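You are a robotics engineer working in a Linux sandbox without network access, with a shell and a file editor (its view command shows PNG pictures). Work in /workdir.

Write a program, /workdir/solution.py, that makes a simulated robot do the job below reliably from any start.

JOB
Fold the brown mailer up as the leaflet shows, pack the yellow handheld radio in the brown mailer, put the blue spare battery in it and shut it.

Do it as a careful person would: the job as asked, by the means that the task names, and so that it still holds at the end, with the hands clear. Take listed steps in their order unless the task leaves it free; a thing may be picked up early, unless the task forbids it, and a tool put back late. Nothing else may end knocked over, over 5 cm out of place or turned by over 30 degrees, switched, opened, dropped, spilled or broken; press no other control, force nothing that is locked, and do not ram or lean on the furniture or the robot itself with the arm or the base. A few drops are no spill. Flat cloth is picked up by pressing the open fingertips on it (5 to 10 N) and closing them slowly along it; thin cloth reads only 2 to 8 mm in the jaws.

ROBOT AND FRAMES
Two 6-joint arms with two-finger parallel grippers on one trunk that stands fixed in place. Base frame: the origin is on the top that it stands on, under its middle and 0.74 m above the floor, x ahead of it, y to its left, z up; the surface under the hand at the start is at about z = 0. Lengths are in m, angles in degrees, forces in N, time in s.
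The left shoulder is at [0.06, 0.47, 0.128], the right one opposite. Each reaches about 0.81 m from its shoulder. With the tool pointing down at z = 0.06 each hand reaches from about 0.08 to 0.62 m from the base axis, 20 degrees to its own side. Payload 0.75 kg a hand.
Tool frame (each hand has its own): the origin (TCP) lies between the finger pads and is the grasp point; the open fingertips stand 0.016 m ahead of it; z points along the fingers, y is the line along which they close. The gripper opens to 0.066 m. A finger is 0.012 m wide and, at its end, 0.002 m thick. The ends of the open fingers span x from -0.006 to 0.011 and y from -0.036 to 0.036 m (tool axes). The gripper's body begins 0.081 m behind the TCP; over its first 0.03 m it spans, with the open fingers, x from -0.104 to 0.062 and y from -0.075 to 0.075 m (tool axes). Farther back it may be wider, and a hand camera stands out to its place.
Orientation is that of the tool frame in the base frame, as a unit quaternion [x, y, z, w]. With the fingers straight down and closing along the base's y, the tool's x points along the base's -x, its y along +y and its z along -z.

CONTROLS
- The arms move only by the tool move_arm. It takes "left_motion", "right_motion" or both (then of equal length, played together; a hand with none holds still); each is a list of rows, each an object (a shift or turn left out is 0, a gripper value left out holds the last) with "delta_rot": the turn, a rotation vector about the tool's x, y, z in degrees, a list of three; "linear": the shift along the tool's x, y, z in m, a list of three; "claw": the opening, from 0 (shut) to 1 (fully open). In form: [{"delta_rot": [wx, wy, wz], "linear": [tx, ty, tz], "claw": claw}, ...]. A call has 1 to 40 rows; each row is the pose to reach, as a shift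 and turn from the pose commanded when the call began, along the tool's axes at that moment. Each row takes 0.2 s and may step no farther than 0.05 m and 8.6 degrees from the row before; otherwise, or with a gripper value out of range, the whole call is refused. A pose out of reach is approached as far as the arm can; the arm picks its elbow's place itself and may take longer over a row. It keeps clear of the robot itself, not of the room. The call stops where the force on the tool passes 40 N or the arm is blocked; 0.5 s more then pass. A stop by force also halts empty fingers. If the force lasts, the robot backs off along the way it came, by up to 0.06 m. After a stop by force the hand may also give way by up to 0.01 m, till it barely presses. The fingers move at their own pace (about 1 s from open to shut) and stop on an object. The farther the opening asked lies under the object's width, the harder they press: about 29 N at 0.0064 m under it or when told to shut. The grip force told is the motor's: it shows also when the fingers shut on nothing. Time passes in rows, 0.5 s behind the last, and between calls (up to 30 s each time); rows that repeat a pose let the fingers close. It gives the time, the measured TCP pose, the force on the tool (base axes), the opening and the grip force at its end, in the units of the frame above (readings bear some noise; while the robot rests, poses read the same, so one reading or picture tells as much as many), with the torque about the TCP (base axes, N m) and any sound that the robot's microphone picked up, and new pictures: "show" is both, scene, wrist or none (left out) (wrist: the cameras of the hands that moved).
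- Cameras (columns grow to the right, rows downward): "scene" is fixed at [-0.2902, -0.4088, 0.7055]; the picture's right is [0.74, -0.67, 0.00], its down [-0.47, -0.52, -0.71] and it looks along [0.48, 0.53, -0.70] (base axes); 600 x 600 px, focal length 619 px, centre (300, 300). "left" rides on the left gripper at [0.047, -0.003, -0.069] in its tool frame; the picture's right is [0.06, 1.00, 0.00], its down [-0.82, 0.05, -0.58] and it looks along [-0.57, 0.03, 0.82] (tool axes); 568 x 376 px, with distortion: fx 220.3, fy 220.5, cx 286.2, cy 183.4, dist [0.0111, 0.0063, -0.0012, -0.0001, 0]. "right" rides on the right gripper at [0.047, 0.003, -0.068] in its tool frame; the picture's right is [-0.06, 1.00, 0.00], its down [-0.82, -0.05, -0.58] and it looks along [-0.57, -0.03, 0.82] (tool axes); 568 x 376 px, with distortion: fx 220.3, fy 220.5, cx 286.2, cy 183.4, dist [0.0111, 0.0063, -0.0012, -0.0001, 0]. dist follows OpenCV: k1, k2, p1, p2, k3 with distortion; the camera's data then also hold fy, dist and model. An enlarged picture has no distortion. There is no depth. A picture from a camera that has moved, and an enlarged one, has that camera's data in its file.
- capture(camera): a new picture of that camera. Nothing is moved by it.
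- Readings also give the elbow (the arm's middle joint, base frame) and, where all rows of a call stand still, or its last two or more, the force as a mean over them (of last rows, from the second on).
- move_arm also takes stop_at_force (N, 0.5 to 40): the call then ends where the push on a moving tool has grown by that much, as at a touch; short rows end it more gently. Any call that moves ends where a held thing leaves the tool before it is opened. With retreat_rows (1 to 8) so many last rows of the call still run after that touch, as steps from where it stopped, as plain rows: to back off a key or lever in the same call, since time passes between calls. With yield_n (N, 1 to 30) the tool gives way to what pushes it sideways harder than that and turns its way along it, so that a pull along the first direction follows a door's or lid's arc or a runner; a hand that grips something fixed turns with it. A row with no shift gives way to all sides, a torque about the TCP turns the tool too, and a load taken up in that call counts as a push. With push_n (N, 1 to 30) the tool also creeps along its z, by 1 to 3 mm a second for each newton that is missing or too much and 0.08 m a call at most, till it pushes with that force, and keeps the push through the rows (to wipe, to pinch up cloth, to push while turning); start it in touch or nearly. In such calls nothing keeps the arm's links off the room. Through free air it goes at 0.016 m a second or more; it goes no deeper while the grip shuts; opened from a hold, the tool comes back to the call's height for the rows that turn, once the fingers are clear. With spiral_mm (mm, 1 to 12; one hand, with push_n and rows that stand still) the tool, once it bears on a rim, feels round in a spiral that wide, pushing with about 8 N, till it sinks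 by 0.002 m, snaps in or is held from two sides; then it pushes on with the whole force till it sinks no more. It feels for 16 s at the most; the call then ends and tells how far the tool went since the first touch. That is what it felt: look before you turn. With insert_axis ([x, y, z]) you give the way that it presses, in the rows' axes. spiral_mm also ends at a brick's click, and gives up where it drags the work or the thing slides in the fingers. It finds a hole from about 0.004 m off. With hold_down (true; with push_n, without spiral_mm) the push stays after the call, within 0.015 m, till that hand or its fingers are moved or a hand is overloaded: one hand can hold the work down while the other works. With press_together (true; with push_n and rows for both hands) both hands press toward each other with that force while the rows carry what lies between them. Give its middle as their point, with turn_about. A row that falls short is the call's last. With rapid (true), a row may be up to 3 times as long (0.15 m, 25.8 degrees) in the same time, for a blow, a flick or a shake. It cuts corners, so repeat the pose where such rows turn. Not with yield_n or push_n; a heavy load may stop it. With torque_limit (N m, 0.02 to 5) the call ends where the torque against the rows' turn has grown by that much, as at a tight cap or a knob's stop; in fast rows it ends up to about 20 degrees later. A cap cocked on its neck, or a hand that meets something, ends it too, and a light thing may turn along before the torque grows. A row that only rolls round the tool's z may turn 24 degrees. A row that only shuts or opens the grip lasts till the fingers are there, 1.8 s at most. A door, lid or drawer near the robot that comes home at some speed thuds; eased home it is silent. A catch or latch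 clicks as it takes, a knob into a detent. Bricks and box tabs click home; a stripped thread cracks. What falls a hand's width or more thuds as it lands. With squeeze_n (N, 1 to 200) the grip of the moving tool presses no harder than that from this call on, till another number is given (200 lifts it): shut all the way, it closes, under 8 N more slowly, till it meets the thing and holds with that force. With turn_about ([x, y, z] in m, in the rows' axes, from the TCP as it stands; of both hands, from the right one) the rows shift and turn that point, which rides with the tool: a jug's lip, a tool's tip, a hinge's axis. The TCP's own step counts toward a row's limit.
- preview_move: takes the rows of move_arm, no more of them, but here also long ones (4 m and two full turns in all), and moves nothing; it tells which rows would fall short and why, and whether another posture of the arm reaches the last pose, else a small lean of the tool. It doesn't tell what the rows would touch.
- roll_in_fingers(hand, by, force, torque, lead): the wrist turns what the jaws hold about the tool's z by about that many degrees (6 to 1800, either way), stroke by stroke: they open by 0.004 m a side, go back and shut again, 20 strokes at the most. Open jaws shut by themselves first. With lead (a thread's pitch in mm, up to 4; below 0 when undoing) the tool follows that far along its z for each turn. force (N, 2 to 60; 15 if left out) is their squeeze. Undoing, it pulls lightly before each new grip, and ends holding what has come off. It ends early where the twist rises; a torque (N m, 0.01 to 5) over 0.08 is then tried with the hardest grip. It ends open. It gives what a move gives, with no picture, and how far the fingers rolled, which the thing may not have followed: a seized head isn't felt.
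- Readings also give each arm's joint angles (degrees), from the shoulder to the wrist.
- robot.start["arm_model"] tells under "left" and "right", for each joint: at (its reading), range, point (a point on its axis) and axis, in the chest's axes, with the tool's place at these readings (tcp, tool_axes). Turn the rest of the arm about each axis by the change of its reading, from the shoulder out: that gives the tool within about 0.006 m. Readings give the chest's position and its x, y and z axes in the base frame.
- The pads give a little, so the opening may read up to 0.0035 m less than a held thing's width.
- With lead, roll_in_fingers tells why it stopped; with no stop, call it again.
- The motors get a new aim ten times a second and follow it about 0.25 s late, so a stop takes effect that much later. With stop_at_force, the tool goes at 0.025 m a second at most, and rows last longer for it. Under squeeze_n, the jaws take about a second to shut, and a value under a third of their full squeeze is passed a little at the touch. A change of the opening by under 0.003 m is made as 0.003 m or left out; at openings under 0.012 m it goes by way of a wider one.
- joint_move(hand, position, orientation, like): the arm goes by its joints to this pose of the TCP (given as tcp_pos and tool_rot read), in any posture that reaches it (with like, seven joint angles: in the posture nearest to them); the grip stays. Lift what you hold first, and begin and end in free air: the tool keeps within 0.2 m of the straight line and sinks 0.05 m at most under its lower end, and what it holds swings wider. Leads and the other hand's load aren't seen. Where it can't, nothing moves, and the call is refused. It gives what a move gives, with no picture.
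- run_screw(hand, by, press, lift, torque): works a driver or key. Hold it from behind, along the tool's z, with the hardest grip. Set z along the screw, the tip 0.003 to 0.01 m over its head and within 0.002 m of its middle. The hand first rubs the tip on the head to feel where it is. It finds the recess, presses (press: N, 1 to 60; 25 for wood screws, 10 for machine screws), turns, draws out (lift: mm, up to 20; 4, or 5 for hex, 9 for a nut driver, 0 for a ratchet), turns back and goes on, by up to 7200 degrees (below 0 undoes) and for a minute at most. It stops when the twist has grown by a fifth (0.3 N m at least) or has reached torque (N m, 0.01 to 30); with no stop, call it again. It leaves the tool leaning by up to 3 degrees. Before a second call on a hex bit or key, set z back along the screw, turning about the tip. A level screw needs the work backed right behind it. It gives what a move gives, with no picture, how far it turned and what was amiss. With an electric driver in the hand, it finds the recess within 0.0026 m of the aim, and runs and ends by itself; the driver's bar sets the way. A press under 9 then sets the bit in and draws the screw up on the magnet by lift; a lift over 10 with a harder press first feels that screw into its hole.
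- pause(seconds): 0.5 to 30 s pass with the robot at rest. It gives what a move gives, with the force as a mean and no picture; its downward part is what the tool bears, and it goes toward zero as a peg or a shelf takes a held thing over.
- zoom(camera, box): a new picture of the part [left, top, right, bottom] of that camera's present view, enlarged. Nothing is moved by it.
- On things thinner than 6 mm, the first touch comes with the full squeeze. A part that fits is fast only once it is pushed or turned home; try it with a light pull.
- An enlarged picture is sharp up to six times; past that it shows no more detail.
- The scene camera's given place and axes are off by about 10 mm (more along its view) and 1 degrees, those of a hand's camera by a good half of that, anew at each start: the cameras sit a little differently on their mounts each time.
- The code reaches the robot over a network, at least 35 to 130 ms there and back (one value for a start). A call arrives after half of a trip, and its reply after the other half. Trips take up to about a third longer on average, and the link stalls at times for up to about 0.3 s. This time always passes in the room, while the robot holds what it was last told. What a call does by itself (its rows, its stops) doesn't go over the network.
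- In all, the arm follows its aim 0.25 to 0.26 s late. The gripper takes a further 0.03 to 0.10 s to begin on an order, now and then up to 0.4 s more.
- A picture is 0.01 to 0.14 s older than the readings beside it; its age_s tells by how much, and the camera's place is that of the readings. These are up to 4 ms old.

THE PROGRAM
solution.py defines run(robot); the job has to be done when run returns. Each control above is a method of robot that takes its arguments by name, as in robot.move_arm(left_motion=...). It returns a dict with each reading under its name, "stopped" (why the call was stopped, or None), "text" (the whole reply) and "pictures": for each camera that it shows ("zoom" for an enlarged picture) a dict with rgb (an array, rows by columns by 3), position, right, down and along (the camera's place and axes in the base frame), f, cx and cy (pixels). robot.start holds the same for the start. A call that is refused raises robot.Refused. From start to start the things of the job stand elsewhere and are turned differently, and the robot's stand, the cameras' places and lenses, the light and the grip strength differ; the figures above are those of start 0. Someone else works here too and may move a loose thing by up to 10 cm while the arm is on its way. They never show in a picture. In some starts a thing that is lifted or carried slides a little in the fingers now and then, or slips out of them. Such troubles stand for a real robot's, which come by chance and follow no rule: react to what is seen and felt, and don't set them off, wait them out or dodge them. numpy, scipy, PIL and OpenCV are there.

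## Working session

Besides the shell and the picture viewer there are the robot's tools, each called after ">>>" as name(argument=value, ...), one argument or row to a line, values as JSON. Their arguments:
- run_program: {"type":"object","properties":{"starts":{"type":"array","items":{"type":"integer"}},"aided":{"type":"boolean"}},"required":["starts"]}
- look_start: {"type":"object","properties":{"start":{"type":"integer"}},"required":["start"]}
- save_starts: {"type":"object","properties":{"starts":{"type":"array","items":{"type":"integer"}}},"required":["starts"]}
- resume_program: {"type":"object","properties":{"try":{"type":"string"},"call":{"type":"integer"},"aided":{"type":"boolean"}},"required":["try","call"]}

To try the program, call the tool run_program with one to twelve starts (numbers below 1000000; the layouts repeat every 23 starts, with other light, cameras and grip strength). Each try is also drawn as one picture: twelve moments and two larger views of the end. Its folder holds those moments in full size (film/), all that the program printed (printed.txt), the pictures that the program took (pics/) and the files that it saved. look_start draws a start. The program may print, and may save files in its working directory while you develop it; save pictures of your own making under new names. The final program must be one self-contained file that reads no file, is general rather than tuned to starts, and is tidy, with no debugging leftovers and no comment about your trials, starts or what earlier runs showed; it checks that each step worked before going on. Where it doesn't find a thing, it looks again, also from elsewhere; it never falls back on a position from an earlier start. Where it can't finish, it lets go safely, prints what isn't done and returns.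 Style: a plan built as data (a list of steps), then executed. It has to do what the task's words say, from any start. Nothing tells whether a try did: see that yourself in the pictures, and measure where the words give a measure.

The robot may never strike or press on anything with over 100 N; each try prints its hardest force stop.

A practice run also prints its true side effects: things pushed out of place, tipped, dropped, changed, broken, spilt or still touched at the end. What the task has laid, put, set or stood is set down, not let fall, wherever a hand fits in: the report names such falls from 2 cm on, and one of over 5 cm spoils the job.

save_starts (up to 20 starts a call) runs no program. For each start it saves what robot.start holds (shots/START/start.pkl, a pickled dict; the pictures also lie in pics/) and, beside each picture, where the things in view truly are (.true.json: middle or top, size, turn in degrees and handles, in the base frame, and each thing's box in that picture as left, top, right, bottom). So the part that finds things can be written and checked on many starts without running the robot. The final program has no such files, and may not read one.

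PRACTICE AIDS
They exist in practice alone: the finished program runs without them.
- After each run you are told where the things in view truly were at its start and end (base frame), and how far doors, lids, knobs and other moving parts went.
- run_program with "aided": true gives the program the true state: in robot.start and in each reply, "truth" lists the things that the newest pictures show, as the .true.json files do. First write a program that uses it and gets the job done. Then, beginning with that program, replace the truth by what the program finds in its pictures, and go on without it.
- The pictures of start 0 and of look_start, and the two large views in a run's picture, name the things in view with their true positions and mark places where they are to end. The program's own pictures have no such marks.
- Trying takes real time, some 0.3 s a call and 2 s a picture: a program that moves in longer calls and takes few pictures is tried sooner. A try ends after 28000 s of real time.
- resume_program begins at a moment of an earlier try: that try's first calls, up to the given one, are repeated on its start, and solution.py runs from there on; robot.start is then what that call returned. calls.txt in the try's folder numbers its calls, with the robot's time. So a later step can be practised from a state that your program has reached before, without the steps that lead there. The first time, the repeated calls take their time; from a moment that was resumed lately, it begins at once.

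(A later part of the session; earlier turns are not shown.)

```bash
cd /workdir && cat solution.py | sed -n 830,1300p
```

```text
    def calibrate(self):
        """Find the blank, then both arms' joint zeros and the cameras' mounts from views of it."""
        rig, mailer = self.rig, self.mailer
        for hand in HANDS:
            rig.jump(hand, self.aside(hand))
        scene = self.view("scene")
        mailer.place[:] = search_blank([scene], range(-180, 180, 4))
        everything, all_views = loose(self.scene_mount, self.SCENE_SPREAD), [scene]
        fit([scene], mailer, loose(mailer.place, (30, 30, 5)) + everything, (10, 8, 5, 3))
        place = mailer.place.copy()
        for hand, arm in self.arms.items():
            unknowns, views = loose(arm.zero, self.ZERO_SPREAD) + loose(arm.mount, self.MOUNT_SPREAD), []
            for dx, dy, distance, lean, pitch, yaw in self.GAZES:
                target = vec(max(place[0], 130) + 70 + dx, place[1] + SIDE[hand] * dy, 0)
                rig.move({hand: [self.gaze(hand, target, distance, lean, pitch, SIDE[hand] * yaw)]}, speed=150, rest=2)
                views.append(self.view(hand))
                if len(views) == 1:
                    mailer.place[:] = search_blank(views, place[2] + np.arange(-12, 13, 3))
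                fit(views, mailer, loose(mailer.place, (12, 12, 1.5)) + unknowns,
                    (30, 30, 20, 12, 8, 4) if len(views) < 4 else (15, 8, 4), np.r_[place, np.zeros(12)])
            rig.swing({hand: [self.aside(hand)]})
            everything += unknowns
            all_views += views
            place = mailer.place.copy() if hand == "left" else place
        edges = fit(all_views, mailer, loose(mailer.place, (20, 20, 3)) + everything,
                    (25, 15, 8, 5, 3, 3), np.r_[place, np.zeros(30)])
        self.agreement = min(agreement([each]) for each in edges)

    def calibrated(self):
        """Whether every view of the blank has agreed with the others."""
        return self.agreement > 0.3

    def look(self, *panels, also=("front", "back", "lid")):
        """Measure the mailer's place and the folds of these panels, unless they are held or fast."""
        mailer = self.mailer
        views = [self.view(hand) for hand, arm in self.arms.items() if not arm.held] + [self.view("scene")]
        known = self.fast | {arm.held for arm in self.arms.values()}
        panels = [name for name in NAMES if name in panels + also and name not in known]
        spreads = [10 if name in panels else 0.1 if name in self.fast else 1 for name in NAMES]
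        unknowns = loose(mailer.place, (5, 5, 2)) + loose(mailer.folds, spreads)[1:]
        place, folds = mailer.place.copy(), mailer.folds.copy()
        for far in (False, True):
            if far:
                Outline(views, mailer).roam(panels)
            edges = fit(views, mailer, unknowns, (20, 12, 8, 4, 3))
            if Outline(views, mailer).search(panels):
                edges = fit(views, mailer, unknowns, (20, 12, 8, 4, 3))
            if agreement(edges) > 0.18:
                return
            mailer.place[:], mailer.folds[:] = place, folds
        raise Failed("the mailer cannot be made out")

    def folded(self, least):
        """Whether each of these panels is seen to be folded at least so far."""
        self.look(*least)
        return all(self.mailer[name] >= angle for name, angle in least.items())

    def near(self, place, distance, turn):
        off = self.mailer.place - place
        return np.hypot(*off[:2]) < distance and abs(off[2]) < turn

    def placed(self, place):
        self.look()
        return self.near(place, 30, 18)

    # Taking hold and letting go

    def approach(self, ways):
        """Bring hands from free air to just short of these way points."""
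        self.rig.swing({hand: [way.back(70), way.back(12)] for hand, way in ways.items()})

    def leave(self, hands, clear=70):
        """Draw hands back along their fingers."""
        self.rig.move({hand: [self.arms[hand].goal.back(0), self.arms[hand].goal.back(clear)] for hand in hands}, speed=200)

    def retire(self, *hands):
        """Let go and stand clear."""
        for hand in hands:
            self.release(hand)
        self.rig.swing({hand: [self.post(hand)] for hand in hands}, rest=1)

    def bear_down(self, hand, way):
        """Press on the mailer with the shut fingers."""
        arm = self.arms[hand]
        self.rig.swing({hand: [way.back(90), way.back(15)]})
        self.rig.move({hand: [way.back(0), way.but(force=-6 * EZ)]}, speed=50, rest=1)
        self.rig.move({hand: [way.but(arm.miss()[2] * EZ)]})
        arm.hold("floor")

    def take(self, hand, panel, way_to, claw=0.5, thickness=CARD):
        """Look from just short of a panel, then pinch it at the way point that way_to gives."""
        if self.arms[hand].held == panel:
            return
        self.release(hand)
        self.rig.swing({hand: [way_to().back(100).but(claw=claw)]}, rest=1)
        self.look(panel)
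        way = way_to().but(claw=claw, force=(0, 0, 0))
        self.rig.move({hand: [way.back(50)]}, speed=200)
        self.rig.move({hand: [way, way.but(claw=0)]}, speed=60, rest=3)
        self.pinched(hand, panel, thickness)

    def pinched(self, hand, thing, thickness=CARD):
        """Check by their opening that the shut fingers have this thing between them."""
        arm, least = self.arms[hand], max(1, thickness - 5)
        if not least < arm.width < thickness + 3:
            raise Failed(f"the {hand} hand did not get the {thing}; its fingers stand {arm.width:.0f} mm apart")
        arm.hold(thing, least)

    def release(self, hand):
        arm = self.arms[hand]
        if arm.held:
            way = arm.goal.back(0)
            opened = way.but(claw=0.35 if arm.least > 0 else None)
            arm.hold()
            self.rig.move({hand: [way, opened, opened, opened.back(85)]}, speed=150)

    def slide(self, goal):
        """Slide the mailer to a place with the hands that hold it."""
        if self.near(goal, 5, 2):
            return
        mailer, paths = self.mailer, {hand: [] for hand, arm in self.arms.items() if arm.held}
        begin, origin, turned = mailer.place.copy(), mailer.at(0, 0, 0), mailer.R
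        for share, bearing in ((0, 0), (0.25, 0), (0.5, 0), (0.75, 0), (1, 0), (1, 1)):
            mailer.place[:] = begin + share * (goal - begin)
            turn = mailer.R @ turned.T
            for hand, path in paths.items():
                way = self.arms[hand].goal
                path.append(Way(mailer.at(0, 0, 0) + turn @ (way.p - origin), turn @ way.R, way.claw,
                                bearing * turn @ way.force, way.at))
        self.rig.move(paths, speed=90)

    def withdraw(self):
        """From wherever the hands are: open them on the card, draw them out and raise them. A load stays in its hand."""
        self.rig.halt()
        for hand, arm in sorted(self.arms.items(), key=lambda entry: bool(entry[1].held)):
            if arm.held not in LOADS:
                arm.hold()
            way = arm.goal.but(claw=None if arm.held else max(0.35, arm.goal.claw))
            try:
                self.rig.move({hand: [way, way, way.back(70)]})
            except Failed:
                self.rig.halt()
        for hand, arm in self.arms.items():
            out = arm.goal.p[:2] - arm.points[0, :2]
            spot = arm.points[0, :2] + unit(out) * np.clip(np.linalg.norm(out), 260, 420)
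            self.rig.swing({hand: [Way(vec(*spot, 240), axes(-EZ, arm.goal.R[:, 1]))]})

    def recover(self):
        """Get the hands clear and see afresh how the mailer lies."""
        self.withdraw()
        x, y, _ = self.mailer.place
        free = [hand for hand, arm in self.arms.items() if not arm.held]
        targets = {hand: vec(max(x, 150) + 50, SIDE[hand] * max(SIDE[hand] * y + 30, -80), 50) for hand in free}
        self.rig.swing({hand: [self.gaze(hand, target, 300, 20, 0, 0)] for hand, target in targets.items()}, rest=2)
        self.look()
        self.retire(*free)


# ---------------------------------------------------------------- folding the box

class Hinge:
    """A crease along the table: a point of it, and the azimuth in which its panel lies when flat."""

    def __init__(self, u, v, azimuth):
        self.point, self.out = vec(u, v, CARD / 2), heading(azimuth)
        self.azimuth = azimuth

    def turned(self, angle, vector):
        return spin(angle * np.cross(self.out, EZ)) @ vector

    def at(self, angle, radius, off=0.0):
        """The point at this radius, and this far off the panel's middle on its outer side."""
        return self.point + self.turned(angle, radius * self.out - off * EZ)

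    def push(self, angle, force):
        return self.turned(angle, force * EZ)


class Folder(Cell):
    """The moves that make a box of the blank. Card springs back, so each crease is bent past square and held a while."""

    front_grip = (0, 0)

    def lay_blank(self, goal):
        """Drag the blank till it lies at a place; it lags behind the fingers each time."""
        for _ in range(3):
            if not self.near(goal, 7, 4):
                self.drag(goal)
                self.look()

    def drag(self, goal):
        """Slide the flat blank toward a place with a fingertip of each hand on it."""
        mailer, rig = self.mailer, self.rig
        spots = {"left": vec(165, 100, CARD + 0.5), "right": vec(85, -100, CARD + 0.5)}

        def finger(hand):
            return self.tip(spots[hand], 180 - mailer.place[2], 0, 10 - SIDE[hand] * 12, -SIDE[hand], force=-7 * EZ)

        self.approach({hand: finger(hand) for hand in HANDS})
        rig.move({hand: [finger(hand).back(0), finger(hand).but(force=-5 * EZ)] for hand in HANDS}, speed=50, rest=1)
        for hand, arm in self.arms.items():
            spots[hand][2] += arm.miss()[2]
        begin, paths = mailer.place.copy(), {hand: [finger(hand)] for hand in HANDS}
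        for share in np.linspace(0, 1, 5)[1:]:
            mailer.place[:] = begin + share * (goal - begin)
            for hand, path in paths.items():
                way = finger(hand)
                step = way.p - path[-1].p
                path.append(way.but(force=way.force + 3 * step / (np.linalg.norm(step) + 2)))
        rig.move(paths, speed=70, rest=1)
        self.leave(HANDS)
        self.retire(*HANDS)

    def crack(self, hand, hinge, radius, preload, begin, end, camera=-1, weight=3):
        """Lift a panel that lies nearly flat by the grip of a finger pad on its edge, while the other hand holds the mailer.

        Returns the function that gives the finger's way point at a fold, and so far beyond the edge.
        """
        def edge(fold, beyond=0.0, force=(0, 0, 0)):
            return self.tip(hinge.at(fold, radius, 0.8) + (beyond + 1) * hinge.out, hinge.azimuth, 11, 0, camera, 1, 1, force)

        rig, other, out = self.rig, OTHER[hand], self.mailer.R @ hinge.out
        holder, begin = self.arms[other].goal, max(0, begin - 3)
        self.approach({hand: edge(begin, 7)})
        rig.settle([hand])
        down = (weight if begin * radius < 200 else 0) * EZ
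        rig.move({hand: [edge(begin, 6, -down)] * 2 + [edge(begin, -1, -push * hinge.out - down) for push in (3, preload)],
                  other: [holder] * 3 + [holder.but(force=holder.force + out * preload / 4)]}, speed=35, rest=1)
        self.mailer.place[:2] += out[:2] * (out @ self.arms[hand].miss())
        rig.move({hand: [edge(fold, 0, hinge.turned(fold, 2 * EZ - preload * (1 - (fold / end) ** 2 / 3) * hinge.out))
                         for fold in np.linspace(begin, end, 6)]}, speed=70)
        return edge

    # Front wall

    def pinch_front(self, hand, angle, force=(0, 0, -10)):
        """The fingers on both faces of the front wall, the wrist slanting to the hand's own side."""
        side, (v, slant) = SIDE[hand], self.front_grip
        spot = Hinge(-HALF_U, side * v, 180).at(angle, 24 + slant / 3)
        return self.tip(spot, 180, 90 - angle, -side * slant, -side, 0, 0, force)

    def lean_front(self, hand, angles, weight=10, **options):
        self.mailer["front"] = angles[-1]
        self.rig.move({hand: [self.pinch_front(hand, angle, -weight * EZ) for angle in angles]}, **options)

    def hold_front(self, hand, v=50, slant=20):
        """Pinch the front wall from above and hold it upright."""
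        if self.arms[hand].held == "front":
            return
        if self.arms[OTHER[hand]].held == "front":
            self.retire(*HANDS)
        self.front_grip = v, slant
        self.take(hand, "front", lambda: self.pinch_front(hand, self.mailer["front"]))
        self.lean_front(hand, [90 if self.fast else 86], rest=1)

    def bring(self, hand, place, *grip):
        """Slide the mailer to a place by its front wall."""
        self.hold_front(hand, *grip)
        self.slide(place)

    def scoop_front(self):
        """Lift the front wall by its edge on the pad of the left hand's outer finger, and shut the fingers on it."""
        mailer, rig, hinge = self.mailer, self.rig, Hinge(-HALF_U, 25, 180)

        def pad(angle, depth, push=0.0, claw=1.0):
            spot = hinge.at(angle, WALL, 1.5) - depth * (sin(31) * hinge.out + cos(31) * EZ)
            return self.tip(spot, 180, 31, 0, -1, claw, 1, hinge.turned(angle, push * (EZ / 2 - hinge.out)))

        self.bear_down("right", self.tip((36, -5, CARD + 0.5), -35, 30, force=-14 * EZ))
        holder, flat, out = self.arms["right"].goal, mailer["front"] < 6, mailer.R @ hinge.out
        for weight in (4, 6, 6) if flat else ():
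            edge = self.crack("left", hinge, WALL, 13, 0, 38, weight=weight)
            slipped = out @ self.arms["left"].miss() < -5
            rig.move({"left": [edge(38), edge(30, 22)], "right": [holder]})
            if not slipped:
                break
        begin = 9 if flat else mailer["front"]
        depth = min(15, (WALL * sin(begin) - 2.5) / cos(31))
        first = pad(begin, depth)
        if not flat:
            self.approach({"left": first.but(16 * out)})
        path = [first.but(20 * out + 12 * EZ), first.but(13 * out), first, pad(begin, depth, 5)]
        path += [pad(angle, depth + more, push, claw) for angle, more, push, claw in (
            (20, 0, 5, 1), (35, 0, 4, 1), (50, 2, 3, 0.85), (62, 7, 2, 0.65)) if angle > begin]
        path += [self.tip(hinge.at(angle, radius, 2.5), 180, tilt, 0, -1, claw, 1, hinge.push(angle, 1.5))
                 for angle, radius, tilt, claw in ((72, 36, 22, 0.45), (80, 24, 10, 0.3))]
        rig.move({"left": path}, speed=70)
        self.front_grip = 25, 0
        self.lean_front("left", [80], 0, rest=2)
        self.pinched("left", "front")
        self.release("right")

    def raise_front(self):
        """Stand the front wall up and press it far over the floor, which splays its ears, so that it springs back to upright."""
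        rig, mailer, hinge = self.rig, self.mailer, Hinge(-HALF_U, 25, 180)

        def pusher(angle, radius, tilt, push=0.0, weight=0.0, claw=0.6):
            return self.tip(hinge.at(angle, radius, 2.5), 180, tilt, 0, -1, claw, 1, hinge.push(angle, push) - weight * EZ)

        if mailer["front"] < 55:
            self.scoop_front()
        self.hold_front("left", 25, 0)
        self.bear_down("right", self.tip((130, -55, CARD + 0.5), -60, 15, force=-14 * EZ))
        self.arms["left"].hold()
        rig.move({"left": [pusher(80, 24, 8, 1, claw=0.2), pusher(76, 56, 5, claw=0.5), pusher(100, 57, 0, 3),
                           pusher(120, 60, -10, 3), pusher(135, 62, -15, 4, 3), pusher(148, 62, -15, 6, 19)]}, speed=60, rest=1)
        rig.call("pause", seconds=5)
        mailer["front"], mailer["left front ear"], mailer["right front ear"] = 87, -15, -15
        clear = pusher(75, 56, 0)
        rig.move({"left": [pusher(135, 56, -15, 2), pusher(110, 56, -5), clear, clear.back(70)]})
        self.retire(*HANDS)

    # Back wall, which is steered by the lid

    def hold_floor(self):
        """Bear down on the floor with the left hand, close to the back wall."""
        arm = self.arms["left"]
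        if arm.held == "front":
            self.lean_front("left", [84])
        if arm.held != "floor":
            self.release("left")
            self.bear_down("left", self.tip((38, 40, CARD + 0.5), 180, 14, claw=0.1, force=-16 * EZ))

    def lift_lid(self, place):
        """Crease the lid so that it stands off the table and can be pinched."""
        hinge, mailer = Hinge(HALF_U + WALL, -25, 0), self.mailer

        def finger(angle, radius, claw, force=0.0):
            return self.tip(hinge.at(angle, radius, 1), 0, 11, -angle / 5, -1, claw, 1, hinge.turned(angle, (-force, 0, 1)))

        if not self.near(place, 8, 4):
            self.bring("left", place, 25, 0)
        self.hold_floor()
        self.rig.swing({"right": [finger(0, 160, 1).back(85)]}, rest=1)
        self.look()
        begin = max(0, mailer.rise)
        self.crack("right", hinge, 162.5, 9, begin, 16 + begin / 2)
        mailer["lid"] = 80
        self.rig.move({"right": [finger(angle, 161, claw, force) for angle, claw, force in (
            (30, 1, 7), (45, 1, 6), (60, 0.8, 5), (73, 0.6, 5), (86, 0.5, 5))]}, rest=2)
        mailer["lid"] = 36
        self.rig.move({"right": [finger(70, 168, 0.6), finger(50, 185, 0.8), finger(40, 200, 1)]}, speed=150, rest=1)

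    def lid_lifted(self):
        self.look()
        return self.mailer.rise > 22

    def pinch_lid(self, back, rise, force=(0, 0, 0)):
        """The right hand's fingers on both faces of the lid, reaching in over its corner."""
        spot = Hinge(HALF_U, -42, 0).at(back, WALL) + 62 * vec(cos(rise), 0, sin(rise))
        return self.tip(spot, 0, min(48, 90 - rise), -40, -1, 0, 0, force)

    def hold_lid(self):
        mailer, arm = self.mailer, self.arms["right"]
        if arm.held == "lid":
            return
        self.rig.swing({"right": [self.pinch_lid(mailer["back"], max(45, mailer.rise)).back(115).but(claw=1)]}, rest=1)
        self.look("tuck")
        way = self.pinch_lid(mailer["back"], mailer.rise)
        mailer["lid"] = max(mailer.rise, 50) - mailer["back"]
        self.rig.move({"right": [way.back(100).but(claw=1), way.but(claw=0.7), self.pinch_lid(mailer["back"], mailer.rise)]},
                      speed=100, rest=2)
        self.pinched("right", "lid")

    def steer_back(self, steps, **options):
        """Move the back wall by the pinched lid through steps of wall angle, lid's rise, push on the wall, and weight."""
        hinge, mailer = Hinge(HALF_U, 0, 0), self.mailer
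        forces = [hinge.push(back, push) - weight * hinge.turned(back, EX) for back, _, push, weight in steps]
        paths = {"right": [self.pinch_lid(back, rise, force) for (back, rise, _, _), force in zip(steps, forces)]}
        if self.arms["left"].held == "front":
            mailer["front"] = 87
            paths["left"] = [self.pinch_front("left", 87, (-force[0] / 2, 0, -10)) for force in forces]
        mailer["back"], mailer["lid"] = steps[-1][0], steps[-1][1] - steps[-1][0]
        self.rig.move(paths, speed=70, **options)

    def raise_back(self, place):
        mailer = self.mailer
        if not self.near(place, 12, 5):
            self.bring("left", place, 25, 0)
        if mailer["back"] < 25:
            self.hold_floor()
            self.hold_lid()
            self.steer_back(((12, 52, 6, -2), (35, 56, 6, -2), (58, 60, 6, -1), (80, 62, 6, 0)), rest=1)
            self.steer_back(((62, 60, 2, 0), (48, 56, 0, 2)))
        self.hold_front("left")
        self.hold_lid()
        self.steer_back(((65, 60, 3, 2), (85, 60, 6, 2), (105, 58, 7, 2), (122, 52, 7, 2), (138, 44, 7, 2)), rest=1)
        self.rig.call("pause", seconds=5)
        self.steer_back(((120, 44, 4, 2), (100, 44, 2, 1), (76, 42, 0, 0)))
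        self.release("right")
        mailer["back"], mailer["lid"] = 71, -47
        self.rig.swing({"right": [self.tip((130, -220, 170), 0, 10, -25)]}, rest=1)

    # Ears

    def fold_front_ear(self, hand, place):
        """Sweep the front ear on this hand's side in."""
        side, name, mailer = SIDE[hand], f"{hand} front ear", self.mailer
        hinge, yaw, lean = Hinge(-HALF_U, side * EAR_V, 180), 25 * (hand == "left"), 20

        def finger(angle, force=0.0, spare=0):
            inward = hinge.push(mailer["front"], 1)
            way, normal = side * cos(angle) * EY + sin(angle) * inward, side * sin(angle) * EY - cos(angle) * inward
            off = np.interp(angle, (0, 90, 160), (12, 6, 8))
            spot = hinge.at(mailer["front"], 19) + 38 * way + (off + spare) * normal
            return self.tip(spot, side * (90 + yaw), lean * cos(yaw), -side * lean * sin(yaw), -side, force=-force * normal)

        self.bring(OTHER[hand], place)
        self.rig.swing({hand: [finger(0, spare=10).back(100)]}, rest=1)
        self.look(name)
        begin = min(0, mailer[name])
        self.rig.move({hand: [finger(begin, spare=10).back(55)]}, speed=200)
        mailer[name] = 150
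        sweep = [finger(angle, 2) for angle in np.linspace(begin + 8, 156 if hand == "left" else 128, 9)]
        self.rig.move({hand: [finger(begin, spare=10)] + sweep}, speed=70, rest=1)
        self.rig.call("pause", seconds=3)
        mailer[name] = 90
        self.rig.move({hand: [finger(angle) for angle in (135, 110, 75)] + [finger(75).back(80)]}, speed=120)
        self.retire(hand)

    def pinch_ear(self, hand, back, angle, claw=0.0, force=(0, 0, 0), deep=False):
        """The fingers on both faces of the back ear on this hand's side, slanting away from the lid's wing."""
        side = SIDE[hand]
        hinge = Hinge(HALF_U, side * EAR_V, 0)
        up, way = hinge.turned(back, EX), side * cos(angle) * EY + sin(angle) * hinge.push(back, 1)
        radius, out, slant = (24, 30, 12) if deep else (34, 34, np.interp(angle, (10, 90), (36, 0)))
        return self.grip(hinge.at(back, radius) + out * way, -cos(slant) * up - sin(slant) * way, way, claw, force)

    def fold_back_ear(self, hand, place):
        """Take the back ear between the fingers and turn it in."""
        mailer, rig, name = self.mailer, self.rig, f"{hand} back ear"
        self.bring(OTHER[hand], place)
        self.take(hand, name, lambda: self.pinch_ear(hand, mailer["back"], mailer[name]), 0.45)
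        angles = np.linspace(max(0, mailer[name]), 90, 6)
        mailer[name] = 90
        rig.move({hand: [self.pinch_ear(hand, 74 + angle / 9, angle, 0.09) for angle in angles]})
        mailer[name] = 155
        rig.move({hand: [self.pinch_ear(hand, 85, angle) for angle in (90, 90, 110, 130, 145, 158)]}, rest=1)
        rig.call("pause", seconds=4)
        mailer[name] = 90
        rig.move({hand: [self.pinch_ear(hand, back, angle) for back, angle in ((85, 135), (82, 112), (76, 90))]})
        self.release(hand)

    # Side walls, each of outer wall, spine and inner wall

    def note_side(self, hand, folds):
        for name, angle in zip(("outer", "spine", "inner"), folds):
            self.mailer[f"{hand} {name}"] = angle

    def side_spot(self, side, folds, radius, off):
        """A point by the inner side wall at these three folds, and the side's crease."""
        hinge, (outer, spine, inner) = Hinge(0, side * HALF_V, side * 90), np.cumsum(folds)
        along = WALL * hinge.turned(outer, hinge.out) + SPINE * hinge.turned(spine, hinge.out)
        return along + hinge.at(inner, radius, off), hinge

    def pinch_side(self, hand, height, claw=0.0, weight=0.0):
        side = SIDE[hand]
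        return self.tip((0, side * (HALF_V - SPINE / 2), height), side * 90, 0, 0, -side, claw, 0, -weight * EZ)

    def hold_side(self, hand):
        """Pinch a finished side wall."""
        self.take(hand, f"{hand} outer", lambda: self.pinch_side(hand, 35), thickness=SPINE + CARD)
        self.rig.move({hand: [self.pinch_side(hand, 35, 0, 8)]}, rest=1)

    def lift_side(self, hand, place):
        """Crease the inner wall so that it stays off the table, get under its edge, and lift the whole side by it."""
        side, other, mailer, rig = SIDE[hand], OTHER[hand], self.mailer, self.rig

        def finger(outer, inner, force=0.0, beyond=0.0):
            spot, hinge = self.side_spot(side, (outer, (inner - outer) / 2, (inner - outer) / 2), INNER + beyond, 1.5)
            way = self.tip(spot, side * 90, 20, 0, -side, 1, 1, hinge.turned((outer + inner) / 2, force * (EZ / 3 - hinge.out)))
```

```bash
cd /workdir && cat solution.py | sed -n 1300,1754p
```

```text
            way = self.tip(spot, side * 90, 20, 0, -side, 1, 1, hinge.turned((outer + inner) / 2, force * (EZ / 3 - hinge.out)))
            return way.back(-10).but(force=way.force)

        if self.fast:
            self.hold_side(other)
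            self.slide(place)
            self.retire(hand)
            self.look()
        else:
            if not self.near(place, 8, 4):
                self.bring(hand, place)
            self.retire(*HANDS)
            self.look()
            self.bear_down(other, self.tip((0, -side * 42, CARD + 0.5), -side * 90, 5, 0, side, force=-13 * EZ))
        begin = max(0, sum(mailer[f"{hand} {name}"] for name in ("outer", "spine", "inner")))
        edge = self.crack(hand, Hinge(0, side * (HALF_V + WALL), side * 90), SPINE + INNER, 12, min(begin, 30), 50, -side)
        rig.move({hand: [edge(50), edge(42, 16), finger(0, 22, 0, 22), finger(0, 11, 0, 12), finger(0, 12, 3)]}, speed=80)
        self.note_side(hand, (70, 22, 8))
        rig.move({hand: [finger(*step) for step in ((8, 32, 4), (22, 48, 4), (38, 65, 4), (54, 82, 3), (70, 100, 3))]},
                 speed=110, rest=1)
        self.note_side(hand, (33, 14, 0))
        rig.move({hand: [finger(55, 78, 0, 12), finger(45, 62, 0, 30), finger(40, 52, 0, 48)]}, speed=150, rest=1)
        if not self.fast:
            self.release(other)

    def roller(self, hand, folds, radius, tilt, gap, force, slant=0):
        """The inner finger pushing the inner side wall at these folds; the outer one, given a gap, backs the outer wall."""
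        side, gape = SIDE[hand], max(0, 110 - tilt - sum(folds))
        spot, hinge = self.side_spot(side, folds, INNER - (INNER - radius) * cos(gape), 2.5 + (INNER - radius) * sin(gape))
        width = 0 if gap is None else (HALF_V + 1.5 + gap - side * spot[1]) / cos(tilt) - 1
        return self.tip(spot, side * 90, tilt, side * slant, -side, width / OPENING, -1, hinge.push(sum(folds), force))

    def steady(self, hand):
        """Hold the box by its finished side, or else by a back ear, with the back wall just short of upright.

        If the wall leans out, its ear stands in the spine's way; if it leans in, the inner side wall lands on it.
        """
        if self.fast:
            self.hold_side(hand)
        else:
            self.take(hand, f"{hand} back ear", lambda: self.pinch_ear(hand, self.mailer["back"], 90, deep=True), 0.45)
            self.mailer["back"] = 87.5
            self.rig.move({hand: [self.pinch_ear(hand, 87.5, 90, force=-3 * EZ, deep=True)]}, speed=50, rest=1)

    def roll(self, hand, *steps, rest=1):
        self.note_side(hand, steps[-1][0])
        self.rig.move({hand: [self.roller(hand, *step) for step in steps]}, speed=70, rest=rest)

    def start_roll(self, hand):
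        """Push the lifted side up and over by its inner wall."""
        steps = (((30, 2, 10), 36, 22, None, 1.5), ((45, 4, 13), 34, 25, None, 1.5), ((62, 7, 18), 27, 28, None, 1.5),
                 ((78, 10, 23), 19, 30, None, 2), ((91, 12, 28), 13, 30, None, 2))
        first, out = self.roller(hand, *steps[0]).back(0), self.mailer.R @ (SIDE[hand] * EY)
        self.rig.move({hand: [first.but(35 * out + 30 * EZ), first.but(22 * out)]}, speed=150)
        self.roll(hand, *steps, ((91, 25, 34), 13, 30, 9, 7))

    def restart_roll(self, hand):
        """Sweep a side that has sprung open upright again between the open fingers."""
        side = SIDE[hand]
        path = [self.tip((0, side * v, z), side * 90, tilt, 0, -side, claw, -1)
                for v, z, tilt, claw in ((150, 110, 34, 1), (145, 82, 36, 1), (85, 82, 36, 1), (70, 83, 34, 0.75))]
        self.rig.swing({hand: path[:1]})
        self.rig.move({hand: path[1:]}, speed=70)
        self.roll(hand, ((91, 40, 25), 13, 30, 6, 2))

    def crease_side(self, hand):
        """Bend the spine and the inner wall over and hold them so."""
        self.roll(hand, ((91, 45, 36), 13, 30, 6, 8), ((91, 65, 36), 13, 28, 4, 8))
        self.roll(hand, ((91, 88, 34), 14, 24, 3, 9), rest=12)
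        if self.arms[hand].miss()[2] > 4:
            raise Failed(f"the {hand} inner wall has landed on something")

    def crease_spine(self, hand):
        """Press the spine flat where the inner wall already hangs over."""
        self.roll(hand, ((91, 40, 20), 12, 32, 0, 0), ((91, 40, 20), 6, 32, 0, 0), ((91, 50, 40), 0, 32, 0, 6))
        self.roll(hand, ((91, 88, 20), 0, 28, 0, 20), rest=15)

    def roll_side(self, hand, place):
        """Roll the inner wall over the ears and stroke it down so that its tabs find their slots."""
        rig, mailer, other = self.rig, self.mailer, OTHER[hand]
        if not self.near(place, 12, 6):
            self.bring(other, place)
        self.steady(other)
        creased = mailer[f"{hand} spine"] + mailer[f"{hand} inner"] > 80
        (self.restart_roll if mailer[f"{hand} outer"] > 42 else self.start_roll)(hand)
        self.look(also=())
        (self.crease_spine if creased else self.crease_side)(hand)
        self.roll(hand, ((91, 92, 44), 28, 20, 3, 5), ((90, 88, 52), 44, 14, 3, 4), ((90, 90, 61), 57, 6, 2, 2),
                  ((90, 90, 70), 59, 0, 2, 2))
        rig.move({hand: [self.pinch_side(hand, 18)]}, speed=30, rest=5)
        if self.arms[hand].width > SPINE + CARD + 3:
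            raise Failed(f"the {hand} inner wall is not down")
        self.note_side(hand, (90, 85, 95))
        clicks = rig.clicks
        for squeeze in (7, 7, 11):
            rig.move({hand: [self.pinch_side(hand, 18, 0.22)] * 2 + [self.pinch_side(hand, 18)] * 5
                      + [self.pinch_side(hand, z, 0, weight * squeeze) for z, weight in ((14, 1.1), (6, 2))]},
                     speed=30, rest=3, squeeze_n=squeeze)
            rig.move({hand: [self.pinch_side(hand, 6), self.pinch_side(hand, 6, 0.3)]}, squeeze_n=200)
            if rig.clicks > clicks:
                break
        rig.move({hand: [self.pinch_side(hand, z, 0.5) for z in (6, 95)]}, speed=150)
        self.retire(other, hand)

    def lock_side(self, hand):
        """Press on top of the doubled wall so that its two tabs go fully home."""
        side, rig = SIDE[hand], self.rig
        top = lambda z, weight=0: self.tip((0, side * (HALF_V - 5), z), 180, 0, 0, -side, 0.8, 0, -weight * EZ)
        rig.swing({hand: [top(110), top(78)]})
        rig.settle([hand])
        rig.move({hand: [top(69), top(69, 22)]}, speed=40, rest=4)
        rig.move({hand: [top(69), top(95)]}, speed=150)
        self.retire(hand)

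    def rolled(self, hand):
        return self.folded({f"{hand} outer": 80, f"{hand} spine": 0, f"{hand} inner": 0})

    def locked(self, hand):
        """Whether this side stands by itself; it then holds the walls and its ears square."""
        if not self.rolled(hand):
            return False
        for name in [f"{hand} {name}" for name in ("outer", "spine", "inner", "front ear", "back ear")] + ["front", "back"]:
            self.mailer["lid"] += (self.mailer[name] - 90) * (name == "back")
            self.mailer[name] = 90
            self.fast.add(name)
        return True


# ---------------------------------------------------------------- the lid

class Closer(Folder):
    """The moves that fold the lid's flaps and shut it."""

    TUCK_GRIPS = {"left": (35, 20), "right": (54, 38)}

    def lid_spot(self, rise, along, v=0.0, tuck=0.0, radius=0.0, off=0.0):
        """A point along the lid and, at this fold of the tuck flap, along the flap and off its outer face."""
        way = lambda angle: vec(cos(angle), 0, sin(angle))
        hinge = Hinge(HALF_U, v, 0).at(self.mailer["back"], WALL)
        return hinge + along * way(rise) + radius * way(rise + tuck) + off * way(rise + tuck - 90)

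    def note_lid(self, rise, tuck):
        self.mailer["lid"], self.mailer["tuck"] = rise - self.mailer["back"], tuck

    def pinch_tuck(self, hand, rise, tuck=0.0, weight=0.0, grip=None):
        """The fingers on both faces of the tuck flap, reaching in over its corner and pushing toward the lid's hinge."""
        side, (v, slant) = SIDE[hand], grip or self.TUCK_GRIPS[hand]
        force = -weight * vec(cos(rise), 0, sin(rise))
        return self.tip(self.lid_spot(rise, LID, side * v, tuck, 22), 180, rise + tuck - 90, -side * slant, -side, 0, 0, force)

    def stand_lid(self, hand, place):
        """Hold the lid upright by its tuck flap with this hand, and free the other.

        While the lid still lies back, the box is kept turned so that the hand reaches in past the leaflet.
        """
        mailer, other = self.mailer, OTHER[hand]
        if self.arms[hand].held == "tuck":
            return
        if hand == "left":
            self.stand_lid("right", place)
        else:
            self.bring("left", place + (0, 5, -20), 30)
            self.retire("right")
        self.take(hand, "tuck", lambda: self.pinch_tuck(hand, mailer.rise, mailer["tuck"]), 0.7)
        paths = {hand: [self.pinch_tuck(hand, rise) for rise in np.linspace(mailer.rise, 88, 4)] + [self.pinch_tuck(hand, 88, 0, 8)]}
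        if self.arms[other].held == "tuck":
            paths[other] = [self.pinch_tuck(other, 88)]
        self.note_lid(88, 0)
        self.rig.move(paths, rest=1)
        if hand == "right":
            self.slide(place)
        self.release(other)

    def fold_wing(self, hand, place):
        """Sweep the wing on this hand's side in."""
        side, name, mailer = SIDE[hand], f"{hand} wing", self.mailer

        def finger(angle, force=0.0, spare=0):
            inward = vec(-sin(mailer.rise), 0, cos(mailer.rise))
            way, normal = side * cos(angle) * EY + sin(angle) * inward, side * sin(angle) * EY - cos(angle) * inward
            off, tilt = np.interp(angle, (0, 45, 90, 160), (12, 12, 7, 6)), np.interp(angle, (0, 90, 150), (-8, 0, 16))
            spot = self.lid_spot(mailer.rise, 58, side * WING_V) + 41 * way + (off + spare) * normal
            return self.tip(spot, 180, tilt, -side * 30, -side, force=-force * normal)

        self.stand_lid(OTHER[hand], place)
        first = finger(0, spare=12)
        self.rig.swing({hand: [finger(60, spare=40).back(50), first.back(60)]})
        mailer[name] = 160
        self.rig.move({hand: [first] + [finger(angle, 2) for angle in np.linspace(8, 160, 8)]}, speed=80, rest=1)
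        self.rig.call("pause", seconds=3)
        mailer[name] = 92
        self.rig.move({hand: [finger(angle) for angle in (135, 110, 75)] + [finger(75).back(60)]}, speed=120, rest=1)

    def fold_tuck(self, place):
        """Lay the lid back while the pinched tuck flap stays upright."""
        rig, middle = self.rig, (14, 13)
        self.stand_lid("left", place)
        self.hold_front("right", 15, 14)
        first, second = self.pinch_tuck("left", 88), self.pinch_tuck("left", 70, grip=middle)
        self.note_lid(70, 0)
        rig.move({"left": [first, first.but(claw=0.2), second.but(claw=0.2), second]}, rest=2)
        for steps in (((52, 25), (35, 55), (24, 85), (20, 108)), ((30, 85), (42, 58))):
            self.note_lid(*steps[-1])
            rig.move({"left": [self.pinch_tuck("left", *step, grip=middle) for step in steps]}, rest=3)
        self.release("left")
        self.note_lid(57, 44)
        self.retire("left")

    def set_box(self, place):
        """Turn the box so that the right hand is before it and the left hand behind it."""
        self.hold_front("right", 15, 14)
        self.rig.swing({"left": [self.aside("left")]})
        self.slide(place)
        self.retire(*HANDS)

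    def push_tuck(self, rise, tuck, tilt, claw, force=0.0, way=None, spare=0.0):
        """The front finger on the outer face of the tuck flap, pushing square to it or in the given direction."""
        way = rise + tuck + 90 if way is None else way
        spot = self.lid_spot(rise, LID, 0, tuck, 34, 2.5 + spare)
        return self.tip(spot, 180, tilt, 0, -1, claw, 1, force * vec(cos(way), 0, sin(way)))

    def tip_lid(self):
        """Bring the lid forward over the box by bearing down on its tuck flap with the left hand."""
        mailer, rig = self.mailer, self.rig
        rise, tuck = mailer.rise, mailer["tuck"]
        first = self.push_tuck(rise, tuck, -18, 0, spare=12)
        rig.swing({"left": [first.back(50).but(20 * EZ), first.back(35)], "right": [self.aside("right")]})
        steps = [(rise, tuck, -18, 0, 1)] + [step for step in (
            (62, 56, -18, 0, 2), (75, 64, -15, 0, 3), (95, 70, -15, 0, 3.5), (115, 70, -15, 0, 3.5), (132, 66, -15, 0, 3.5))
            if step[0] > rise]
        self.note_lid(132, 66)
        rig.move({"left": [first] + [self.push_tuck(*step) for step in steps]}, speed=80, rest=1)
        self.note_lid(97, 55)
        last = self.push_tuck(95, 40, -25, 0)
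        rig.move({"left": [self.push_tuck(115, 55, -15, 0), last, last.but(mailer.R @ vec(50, 0, 30))]}, speed=150)
        self.retire(*HANDS)

    def curl_tuck(self):
        """With the left hand behind the box, lower the lid and curl its tuck flap in with the right hand's front finger."""
        mailer, rig = self.mailer, self.rig
        rise, tuck, behind = mailer.rise, mailer["tuck"], mailer.R @ EX
        stop = self.tip((HALF_U + 3, 0, 48), 180, -38)
        first = self.push_tuck(rise, tuck, 10, 0.68, spare=10)
        rig.swing({"left": [stop.but(20 * behind).back(110), stop.but(20 * behind).back(20)]})
        rig.swing({"right": [first.back(60).but(mailer.R @ vec(-60, 0, 0)), first.back(25)]})
        rig.move({"left": [stop.but(8 * behind), stop], "right": [first]}, speed=60, rest=1)
        steps = [(rise, tuck, 10, 1)] + [(max(rise, least), *rest) for least, *rest in (
            (116, 64, 14, 3), (127, 82, 18, 5), (132, 100, 22, 7), (138, 116, 24, 8), (147, 118, 24, 8), (156, 112, 24, 8))]
        ways = [self.push_tuck(rise, tuck, tilt, 0.68, force, rise + 175) for rise, tuck, tilt, force in steps]
        self.note_lid(156, 112)
        rig.move({"right": ways, "left": [stop.but(force=-0.6 * max(0, way.force @ behind) * behind) for way in ways]},
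                 speed=50, rest=1)

    def shut_lid(self):
        """Get the tuck flap in, and press the lid home with the right hand's back finger."""
        ways = [self.tip(self.lid_spot(rise, 62, off=2), 180, tilt, 0, -1, 1, -1, -weight * EZ)
                for rise, tilt, weight in ((159, 18, 5), (170, 8, 8), (180, 0, 10), (180, 0, 16))]
        if self.mailer.rise < 165:
            self.curl_tuck()
        else:
            self.approach({"right": ways[0]})
        self.note_lid(180, 90)
        self.rig.move({"right": ways, "left": [self.arms["left"].goal.back(0)]}, speed=50, rest=3)
        if self.arms["right"].miss()[2] > 2:
            raise Failed("the lid does not go home")
        self.leave(HANDS, 60)
        self.retire(*HANDS)


# ---------------------------------------------------------------- packing

class Packer(Closer):
    """The moves that lay things in the box with the right hand, each on the one before."""

    LOOKOUTS = ((150, -240), (250, -200), (120, -130), (60, -300), (260, -340))
    ELBOW_Y = -542

    def __init__(self, robot):
        super().__init__(robot)
        self.stack = {}                 # the things in the box and their places, from the floor up
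        self.source = None              # the way point at which the load was picked up
        self.stilt = 0.0                # how far the fingertips are above the load's underside
        self.lean = 0                   # how far the hand leans on the load
        self.ahead = 1                  # 1 if the load's head points the way of the camera, else -1

    def astride(self, place, z, lean, claw=None, weight=0.0):
        """The fingertips at this height on both sides of a thing, the hand leaning away from the right shoulder."""
        R = axes(-EZ, heading(place[2] % 180 + 90)) @ spin(lean * EY)
        return Way(vec(*place[:2], z) - TIP * R[:, 2], R, claw, -weight * EZ)

    def least_lean(self, place, z):
        """How far the hand must lean there for the elbow to stay off the wall on the robot's right."""
        arm = self.arms["right"]
        for lean in (0, 10, 20, 30):
            if arm.chain(arm.posture(self.astride(place, z, lean)))[2][2, 1] > self.ELBOW_Y:
                return lean
        raise Failed("there is no room for the right arm")

    def over_box(self, u, v, z, lean, claw=None):
        return self.astride(np.r_[self.mailer.at(u, v, 0)[:2], self.mailer.place[2] - 90], z, lean, claw)

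    def level(self):
        return CARD + sum(item.size[2] for item in self.stack)

    def sight(self, item, spot, z, reach):
        """The place of a thing and the height that it lies on, as seen from above a spot, or None."""
        self.rig.swing({"right": [self.astride(spot, z, self.least_lean(spot, z), 1)]}, rest=2)
        view = self.view("right")
        place = item.find(view, BOARD, spot, reach)
        if place is None:
            return None
        floor = 0.0 if item.on_table(view, place) else BOARD
        place = item.find(view, floor, place, 15)
        return None if place is None else (place, floor)

    def seek(self, item):
        """Look for a thing from one place after another, then close in on it till it lies still under the hand."""
        for spot in self.LOOKOUTS:
            seen = self.sight(item, (*spot, -90), 230, 190)
            for height in (120, 55, 55, 55):
                if seen is None:
                    break
                before, floor = seen
                seen = self.sight(item, before, floor + height, 120)
                if seen and height < 100 and np.hypot(*(seen[0] - before)[:2]) < 8:
                    return seen
        raise Failed(f"the {item.name} is nowhere to be seen")

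    def pick(self, item):
        rig, arm = self.rig, self.arms["right"]
        place, floor = self.seek(item)
        self.lean = lean = self.least_lean(place, 95)
        z = floor + max(4, item.size[2] - 15.5) + lean / 8
        rig.move({"right": [self.astride(place, floor + item.size[2] + 10, lean, 1)]}, rest=1)
        rig.settle(["right"])
        rig.move({"right": [self.astride(place, z, lean, claw) for claw in (1, 0.5)]}, speed=50, rest=3)
        self.pinched("right", item.name, item.size[1])
        self.source, self.stilt = arm.goal, arm.point(arm.goal.at)[2] - floor
        self.ahead = np.sign(heading(place[2]) @ arm.goal.R[:, 0])
        rig.move({"right": [self.astride(place, 85 + self.stilt, lean)]}, speed=150)

    def set_down(self, way, weight=3):
        """Lower the load on to what is under it and open the fingers just enough."""
        rig, arm = self.rig, self.arms["right"]
        rig.move({"right": [way.but(8 * EZ), way.but(force=-weight * EZ)]}, speed=50, rest=2)
        if arm.miss()[2] > 18:
            raise Failed(f"the {arm.held} has met something on its way down")
        opened = way.but(claw=(arm.width + 6) / OPENING)
        arm.hold()
        rig.move({"right": [opened, opened, opened.but(40 * EZ)]})

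    def pack(self, item):
        rig, mailer = self.rig, self.mailer
        rig.swing({"left": [self.aside("left")]})
        if not self.arms["right"].held:
            self.pick(item)
        v = self.ahead * item.head / 2
        for place in self.stack.values():
            v = mailer.local(vec(*place[:2], 0))[1]
        path = [self.over_box(u, v, self.stilt + z, self.lean) for u, z in ((-110, 85), (-8, 85), (0, 72))]
        rig.move({"right": path}, speed=150, rest=1)
        rig.settle(["right"])
        self.set_down(self.over_box(0, v, self.level() + self.stilt, self.lean))

    def packed(self, item):
        """Whether a thing is seen lying in the box, clear of where the lid's flaps go in."""
        mailer, rig = self.mailer, self.rig
        if self.arms["right"].held:
            return False
        rig.move({"right": [self.over_box(-15, 0, 115, 0, 1)]}, speed=150, rest=2)
        place = item.find(self.view("right"), self.level(), mailer.place, 70)
        rig.move({"right": [self.over_box(-110, 0, 130, 0)]}, speed=200)
        if place is None:
            return False
        length, width = item.size[:2] / 2
        corners = item.laid(place, 0, np.array([(a, b) for a in (-length, length + item.head) for b in (-width, width)]))
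        if any(abs(u) > HALF_U - 8 or abs(v) > WING_V - 2 for u, v, _ in map(mailer.local, corners)):
            return False
        self.stack[item] = place
        return True

    def finish(self):
        """Put back what is still held and bring both hands clear."""
        self.withdraw()
        if self.arms["right"].held:
            self.rig.swing({"right": [self.source.but(60 * EZ)]})
            self.set_down(self.source)
        self.rig.swing({hand: [self.aside(hand)] for hand in HANDS}, rest=1)


# ---------------------------------------------------------------- the plan

# Where the mailer is slid for each stage, so that both hands reach their parts of it: x, y and turn of its floor.
FOR_FRONT, FOR_LID, FOR_BACK = vec(145, 150, -26), vec(155, 145, -42), vec(165, 180, -15)
FOR_FIRST_EAR, FOR_SECOND_EAR, FOR_LEFT_EARS = vec(232, 135, 0), vec(220, 128, -15), vec(210, 130, -10)
FOR_RIGHT_SIDE, FOR_LEFT_SIDE = vec(220, 138, -10), vec(225, 15, 12)
FOR_FLAPS, FOR_PACKING = vec(185, 0, 0), vec(200, 5, 70)

# Each step names a method of Packer with its arguments, and another that tells whether it has worked.
Step = namedtuple("Step", "name action check")
PLAN = [
    Step("find the blank", ("calibrate",), ("calibrated",)),
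    Step("lay the blank ready", ("lay_blank", FOR_FRONT), ("placed", FOR_FRONT)),
    Step("raise the front wall", ("raise_front",), ("folded", {"front": 80, "left front ear": -60, "right front ear": -60})),
    Step("lift the lid", ("lift_lid", FOR_LID), ("lid_lifted",)),
    Step("raise the back wall", ("raise_back", FOR_BACK), ("folded", {"back": 60})),
    Step("fold the right front ear in", ("fold_front_ear", "right", FOR_FIRST_EAR), ("folded", {"right front ear": 74})),
    Step("fold the right back ear in", ("fold_back_ear", "right", FOR_SECOND_EAR), ("folded", {"right back ear": 74})),
    Step("fold the left front ear in", ("fold_front_ear", "left", FOR_LEFT_EARS), ("folded", {"left front ear": 74})),
    Step("fold the left back ear in", ("fold_back_ear", "left", FOR_LEFT_EARS), ("folded", {"left back ear": 74})),
    Step("lift the right side", ("lift_side", "right", FOR_RIGHT_SIDE), ("folded", {"right outer": 20, "right spine": -20})),
    Step("roll the right side over", ("roll_side", "right", FOR_RIGHT_SIDE), ("rolled", "right")),
    Step("lock the right side", ("lock_side", "right"), ("locked", "right")),
    Step("lift the left side", ("lift_side", "left", FOR_LEFT_SIDE), ("folded", {"left outer": 20, "left spine": -20})),
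    Step("roll the left side over", ("roll_side", "left", FOR_LEFT_SIDE), ("rolled", "left")),
    Step("lock the left side", ("lock_side", "left"), ("locked", "left")),
    Step("fold the left wing in", ("fold_wing", "left", FOR_FLAPS), ("folded", {"left wing": 78})),
    Step("fold the right wing in", ("fold_wing", "right", FOR_FLAPS), ("folded", {"right wing": 78})),
    Step("fold the tuck flap", ("fold_tuck", FOR_FLAPS), ("folded", {"tuck": 28})),
    Step("turn the box for packing", ("set_box", FOR_PACKING), ("placed", FOR_PACKING)),
    Step("pack the radio", ("pack", RADIO), ("packed", RADIO)),
    Step("put the spare battery in", ("pack", BATTERY), ("packed", BATTERY)),
    Step("bring the lid over", ("tip_lid",), ("folded", {"lid": -5, "tuck": 0})),
    Step("shut the mailer", ("shut_lid",), ("folded", {"lid": 84, "tuck": 0})),
]
ATTEMPTS = 5


def carry_out(packer, step):
    """Try a step till its check holds. After a failure the hands are got clear and the mailer is looked at afresh."""
    do = lambda method, *arguments: getattr(packer, method)(*arguments)
    for attempt in range(ATTEMPTS):
        try:
            if attempt:
                packer.recover()
                if do(*step.check):
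                    return True
            do(*step.action)
            if do(*step.check):
                return True
            raise Failed("it is not seen to have worked")
        except Failed as failure:
            print(f"Trouble with the step '{step.name}': {failure}.")
    return False


def run(robot):
    packer, left = Packer(robot), list(PLAN)
    while left and carry_out(packer, left[0]):
        left.pop(0)
    try:
        packer.finish()
    except Failed as failure:
        print(f"The hands could not be brought clear: {failure}.")
    print("Not done: " + "; ".join(step.name for step in left) + "." if left else "The mailer is folded, packed and shut.")
```

```bash
cd /workdir && for s in 214 222; do cat runs/088_start$s/printed.txt; done; ls runs/089_start216 | head -30; grep -n "Trouble" -B12 -A3 runs/089_start216/log.txt | cut -c1-220 | head -70
```

```text
Trouble with the step 'lift the left side': a move was stopped: stopped in row 7 (left hand): the force on the tool passed its limit at 42 N (the readings are from after the stop); the commanded pose is now the measured one.
The mailer is folded, packed and shut.
Trouble with the step 'lift the lid': a move was stopped: stopped in row 6 (left hand): the force on the tool passed its limit at 40 N (the readings are from after the stop); the commanded pose is now the measured one.
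The mailer is folded, packed and shut.
calls.txt
ck_0.pkl
ck_1.pkl
ck_10.pkl
ck_11.pkl
ck_12.pkl
ck_13.pkl
ck_14.pkl
ck_2.pkl
ck_3.pkl
ck_4.pkl
ck_5.pkl
ck_6.pkl
ck_7.pkl
ck_8.pkl
ck_9.pkl
film
film.png
joints.pkl
log.txt
looks.pkl
pics
printed.txt
solution.py
191-244 take<hold_side r[0,-87,34]e[0,0,-1]F[0,1,5]w8 > mai[215,141,2,-11,0]
192-245 hold_side<lift_side r[0,-87,34]e[0,0,-1]F[-1,-2,9]w8 > 
193-246 slide<lift_side r[0,-87,34]e[0,1,-1]F[4,6,6]w8 > mai[226,16,2,13,0]
194-247 retire<lift_side~ l[35,170,169]e[-1,0,-1]F[-1,4,-1]w66 > 
195-249 LOOK lift_side [225.  15.  12.]->[224.  13.  13.] lid=-53 172:344/199:359 > 
196-250 approach<crack~ l[-2,234,11]e[-2,-1,-1]F[0,-1,1]w66 > mai[226,14,2,13,0]
197-253 crack<lift_side l[1,221,3]e[1,-3,3]F[-1,14,-1]w66 r[1,-90,34]e[0,-4,-1]F[1,-4,7]w8 > mai[227,10,2,13,0]
198-254 crack<lift_side l[0,198,57]e[0,-3,3]F[-1,4,-1]w66 > 
199-255 lift_side l[2,218,8]e[2,-3,4]F[-1,4,1]w66 > 
200-256 lift_side l[3,103,121]e[3,2,0]F[0,4,-1]w66 > 
201-257 lift_side l[2,213,125]e[2,2,1]F[0,-3,0]w66 > 
202-259 LOOK run<_run_code [224.  10.  13.]->[225.   9.  13.] lid=-56 Louter=1 Ltop=-1 119:220/139:404 > 
203:## Trouble with the step 'lift the left side': it is not seen to have worked.
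204-262 withdraw<recover l[1,207,201]e[1,1,-2]F[0,0,-3]w66 > 
205-263 withdraw<recover r[2,-86,105]e[0,-1,1]F[0,-1,-3]w23 > mai[227,12,2,13,0]
206-264 withdraw<recover~ l[0,211,222]e[0,0,-2]F[1,4,-2]w66 > 
```

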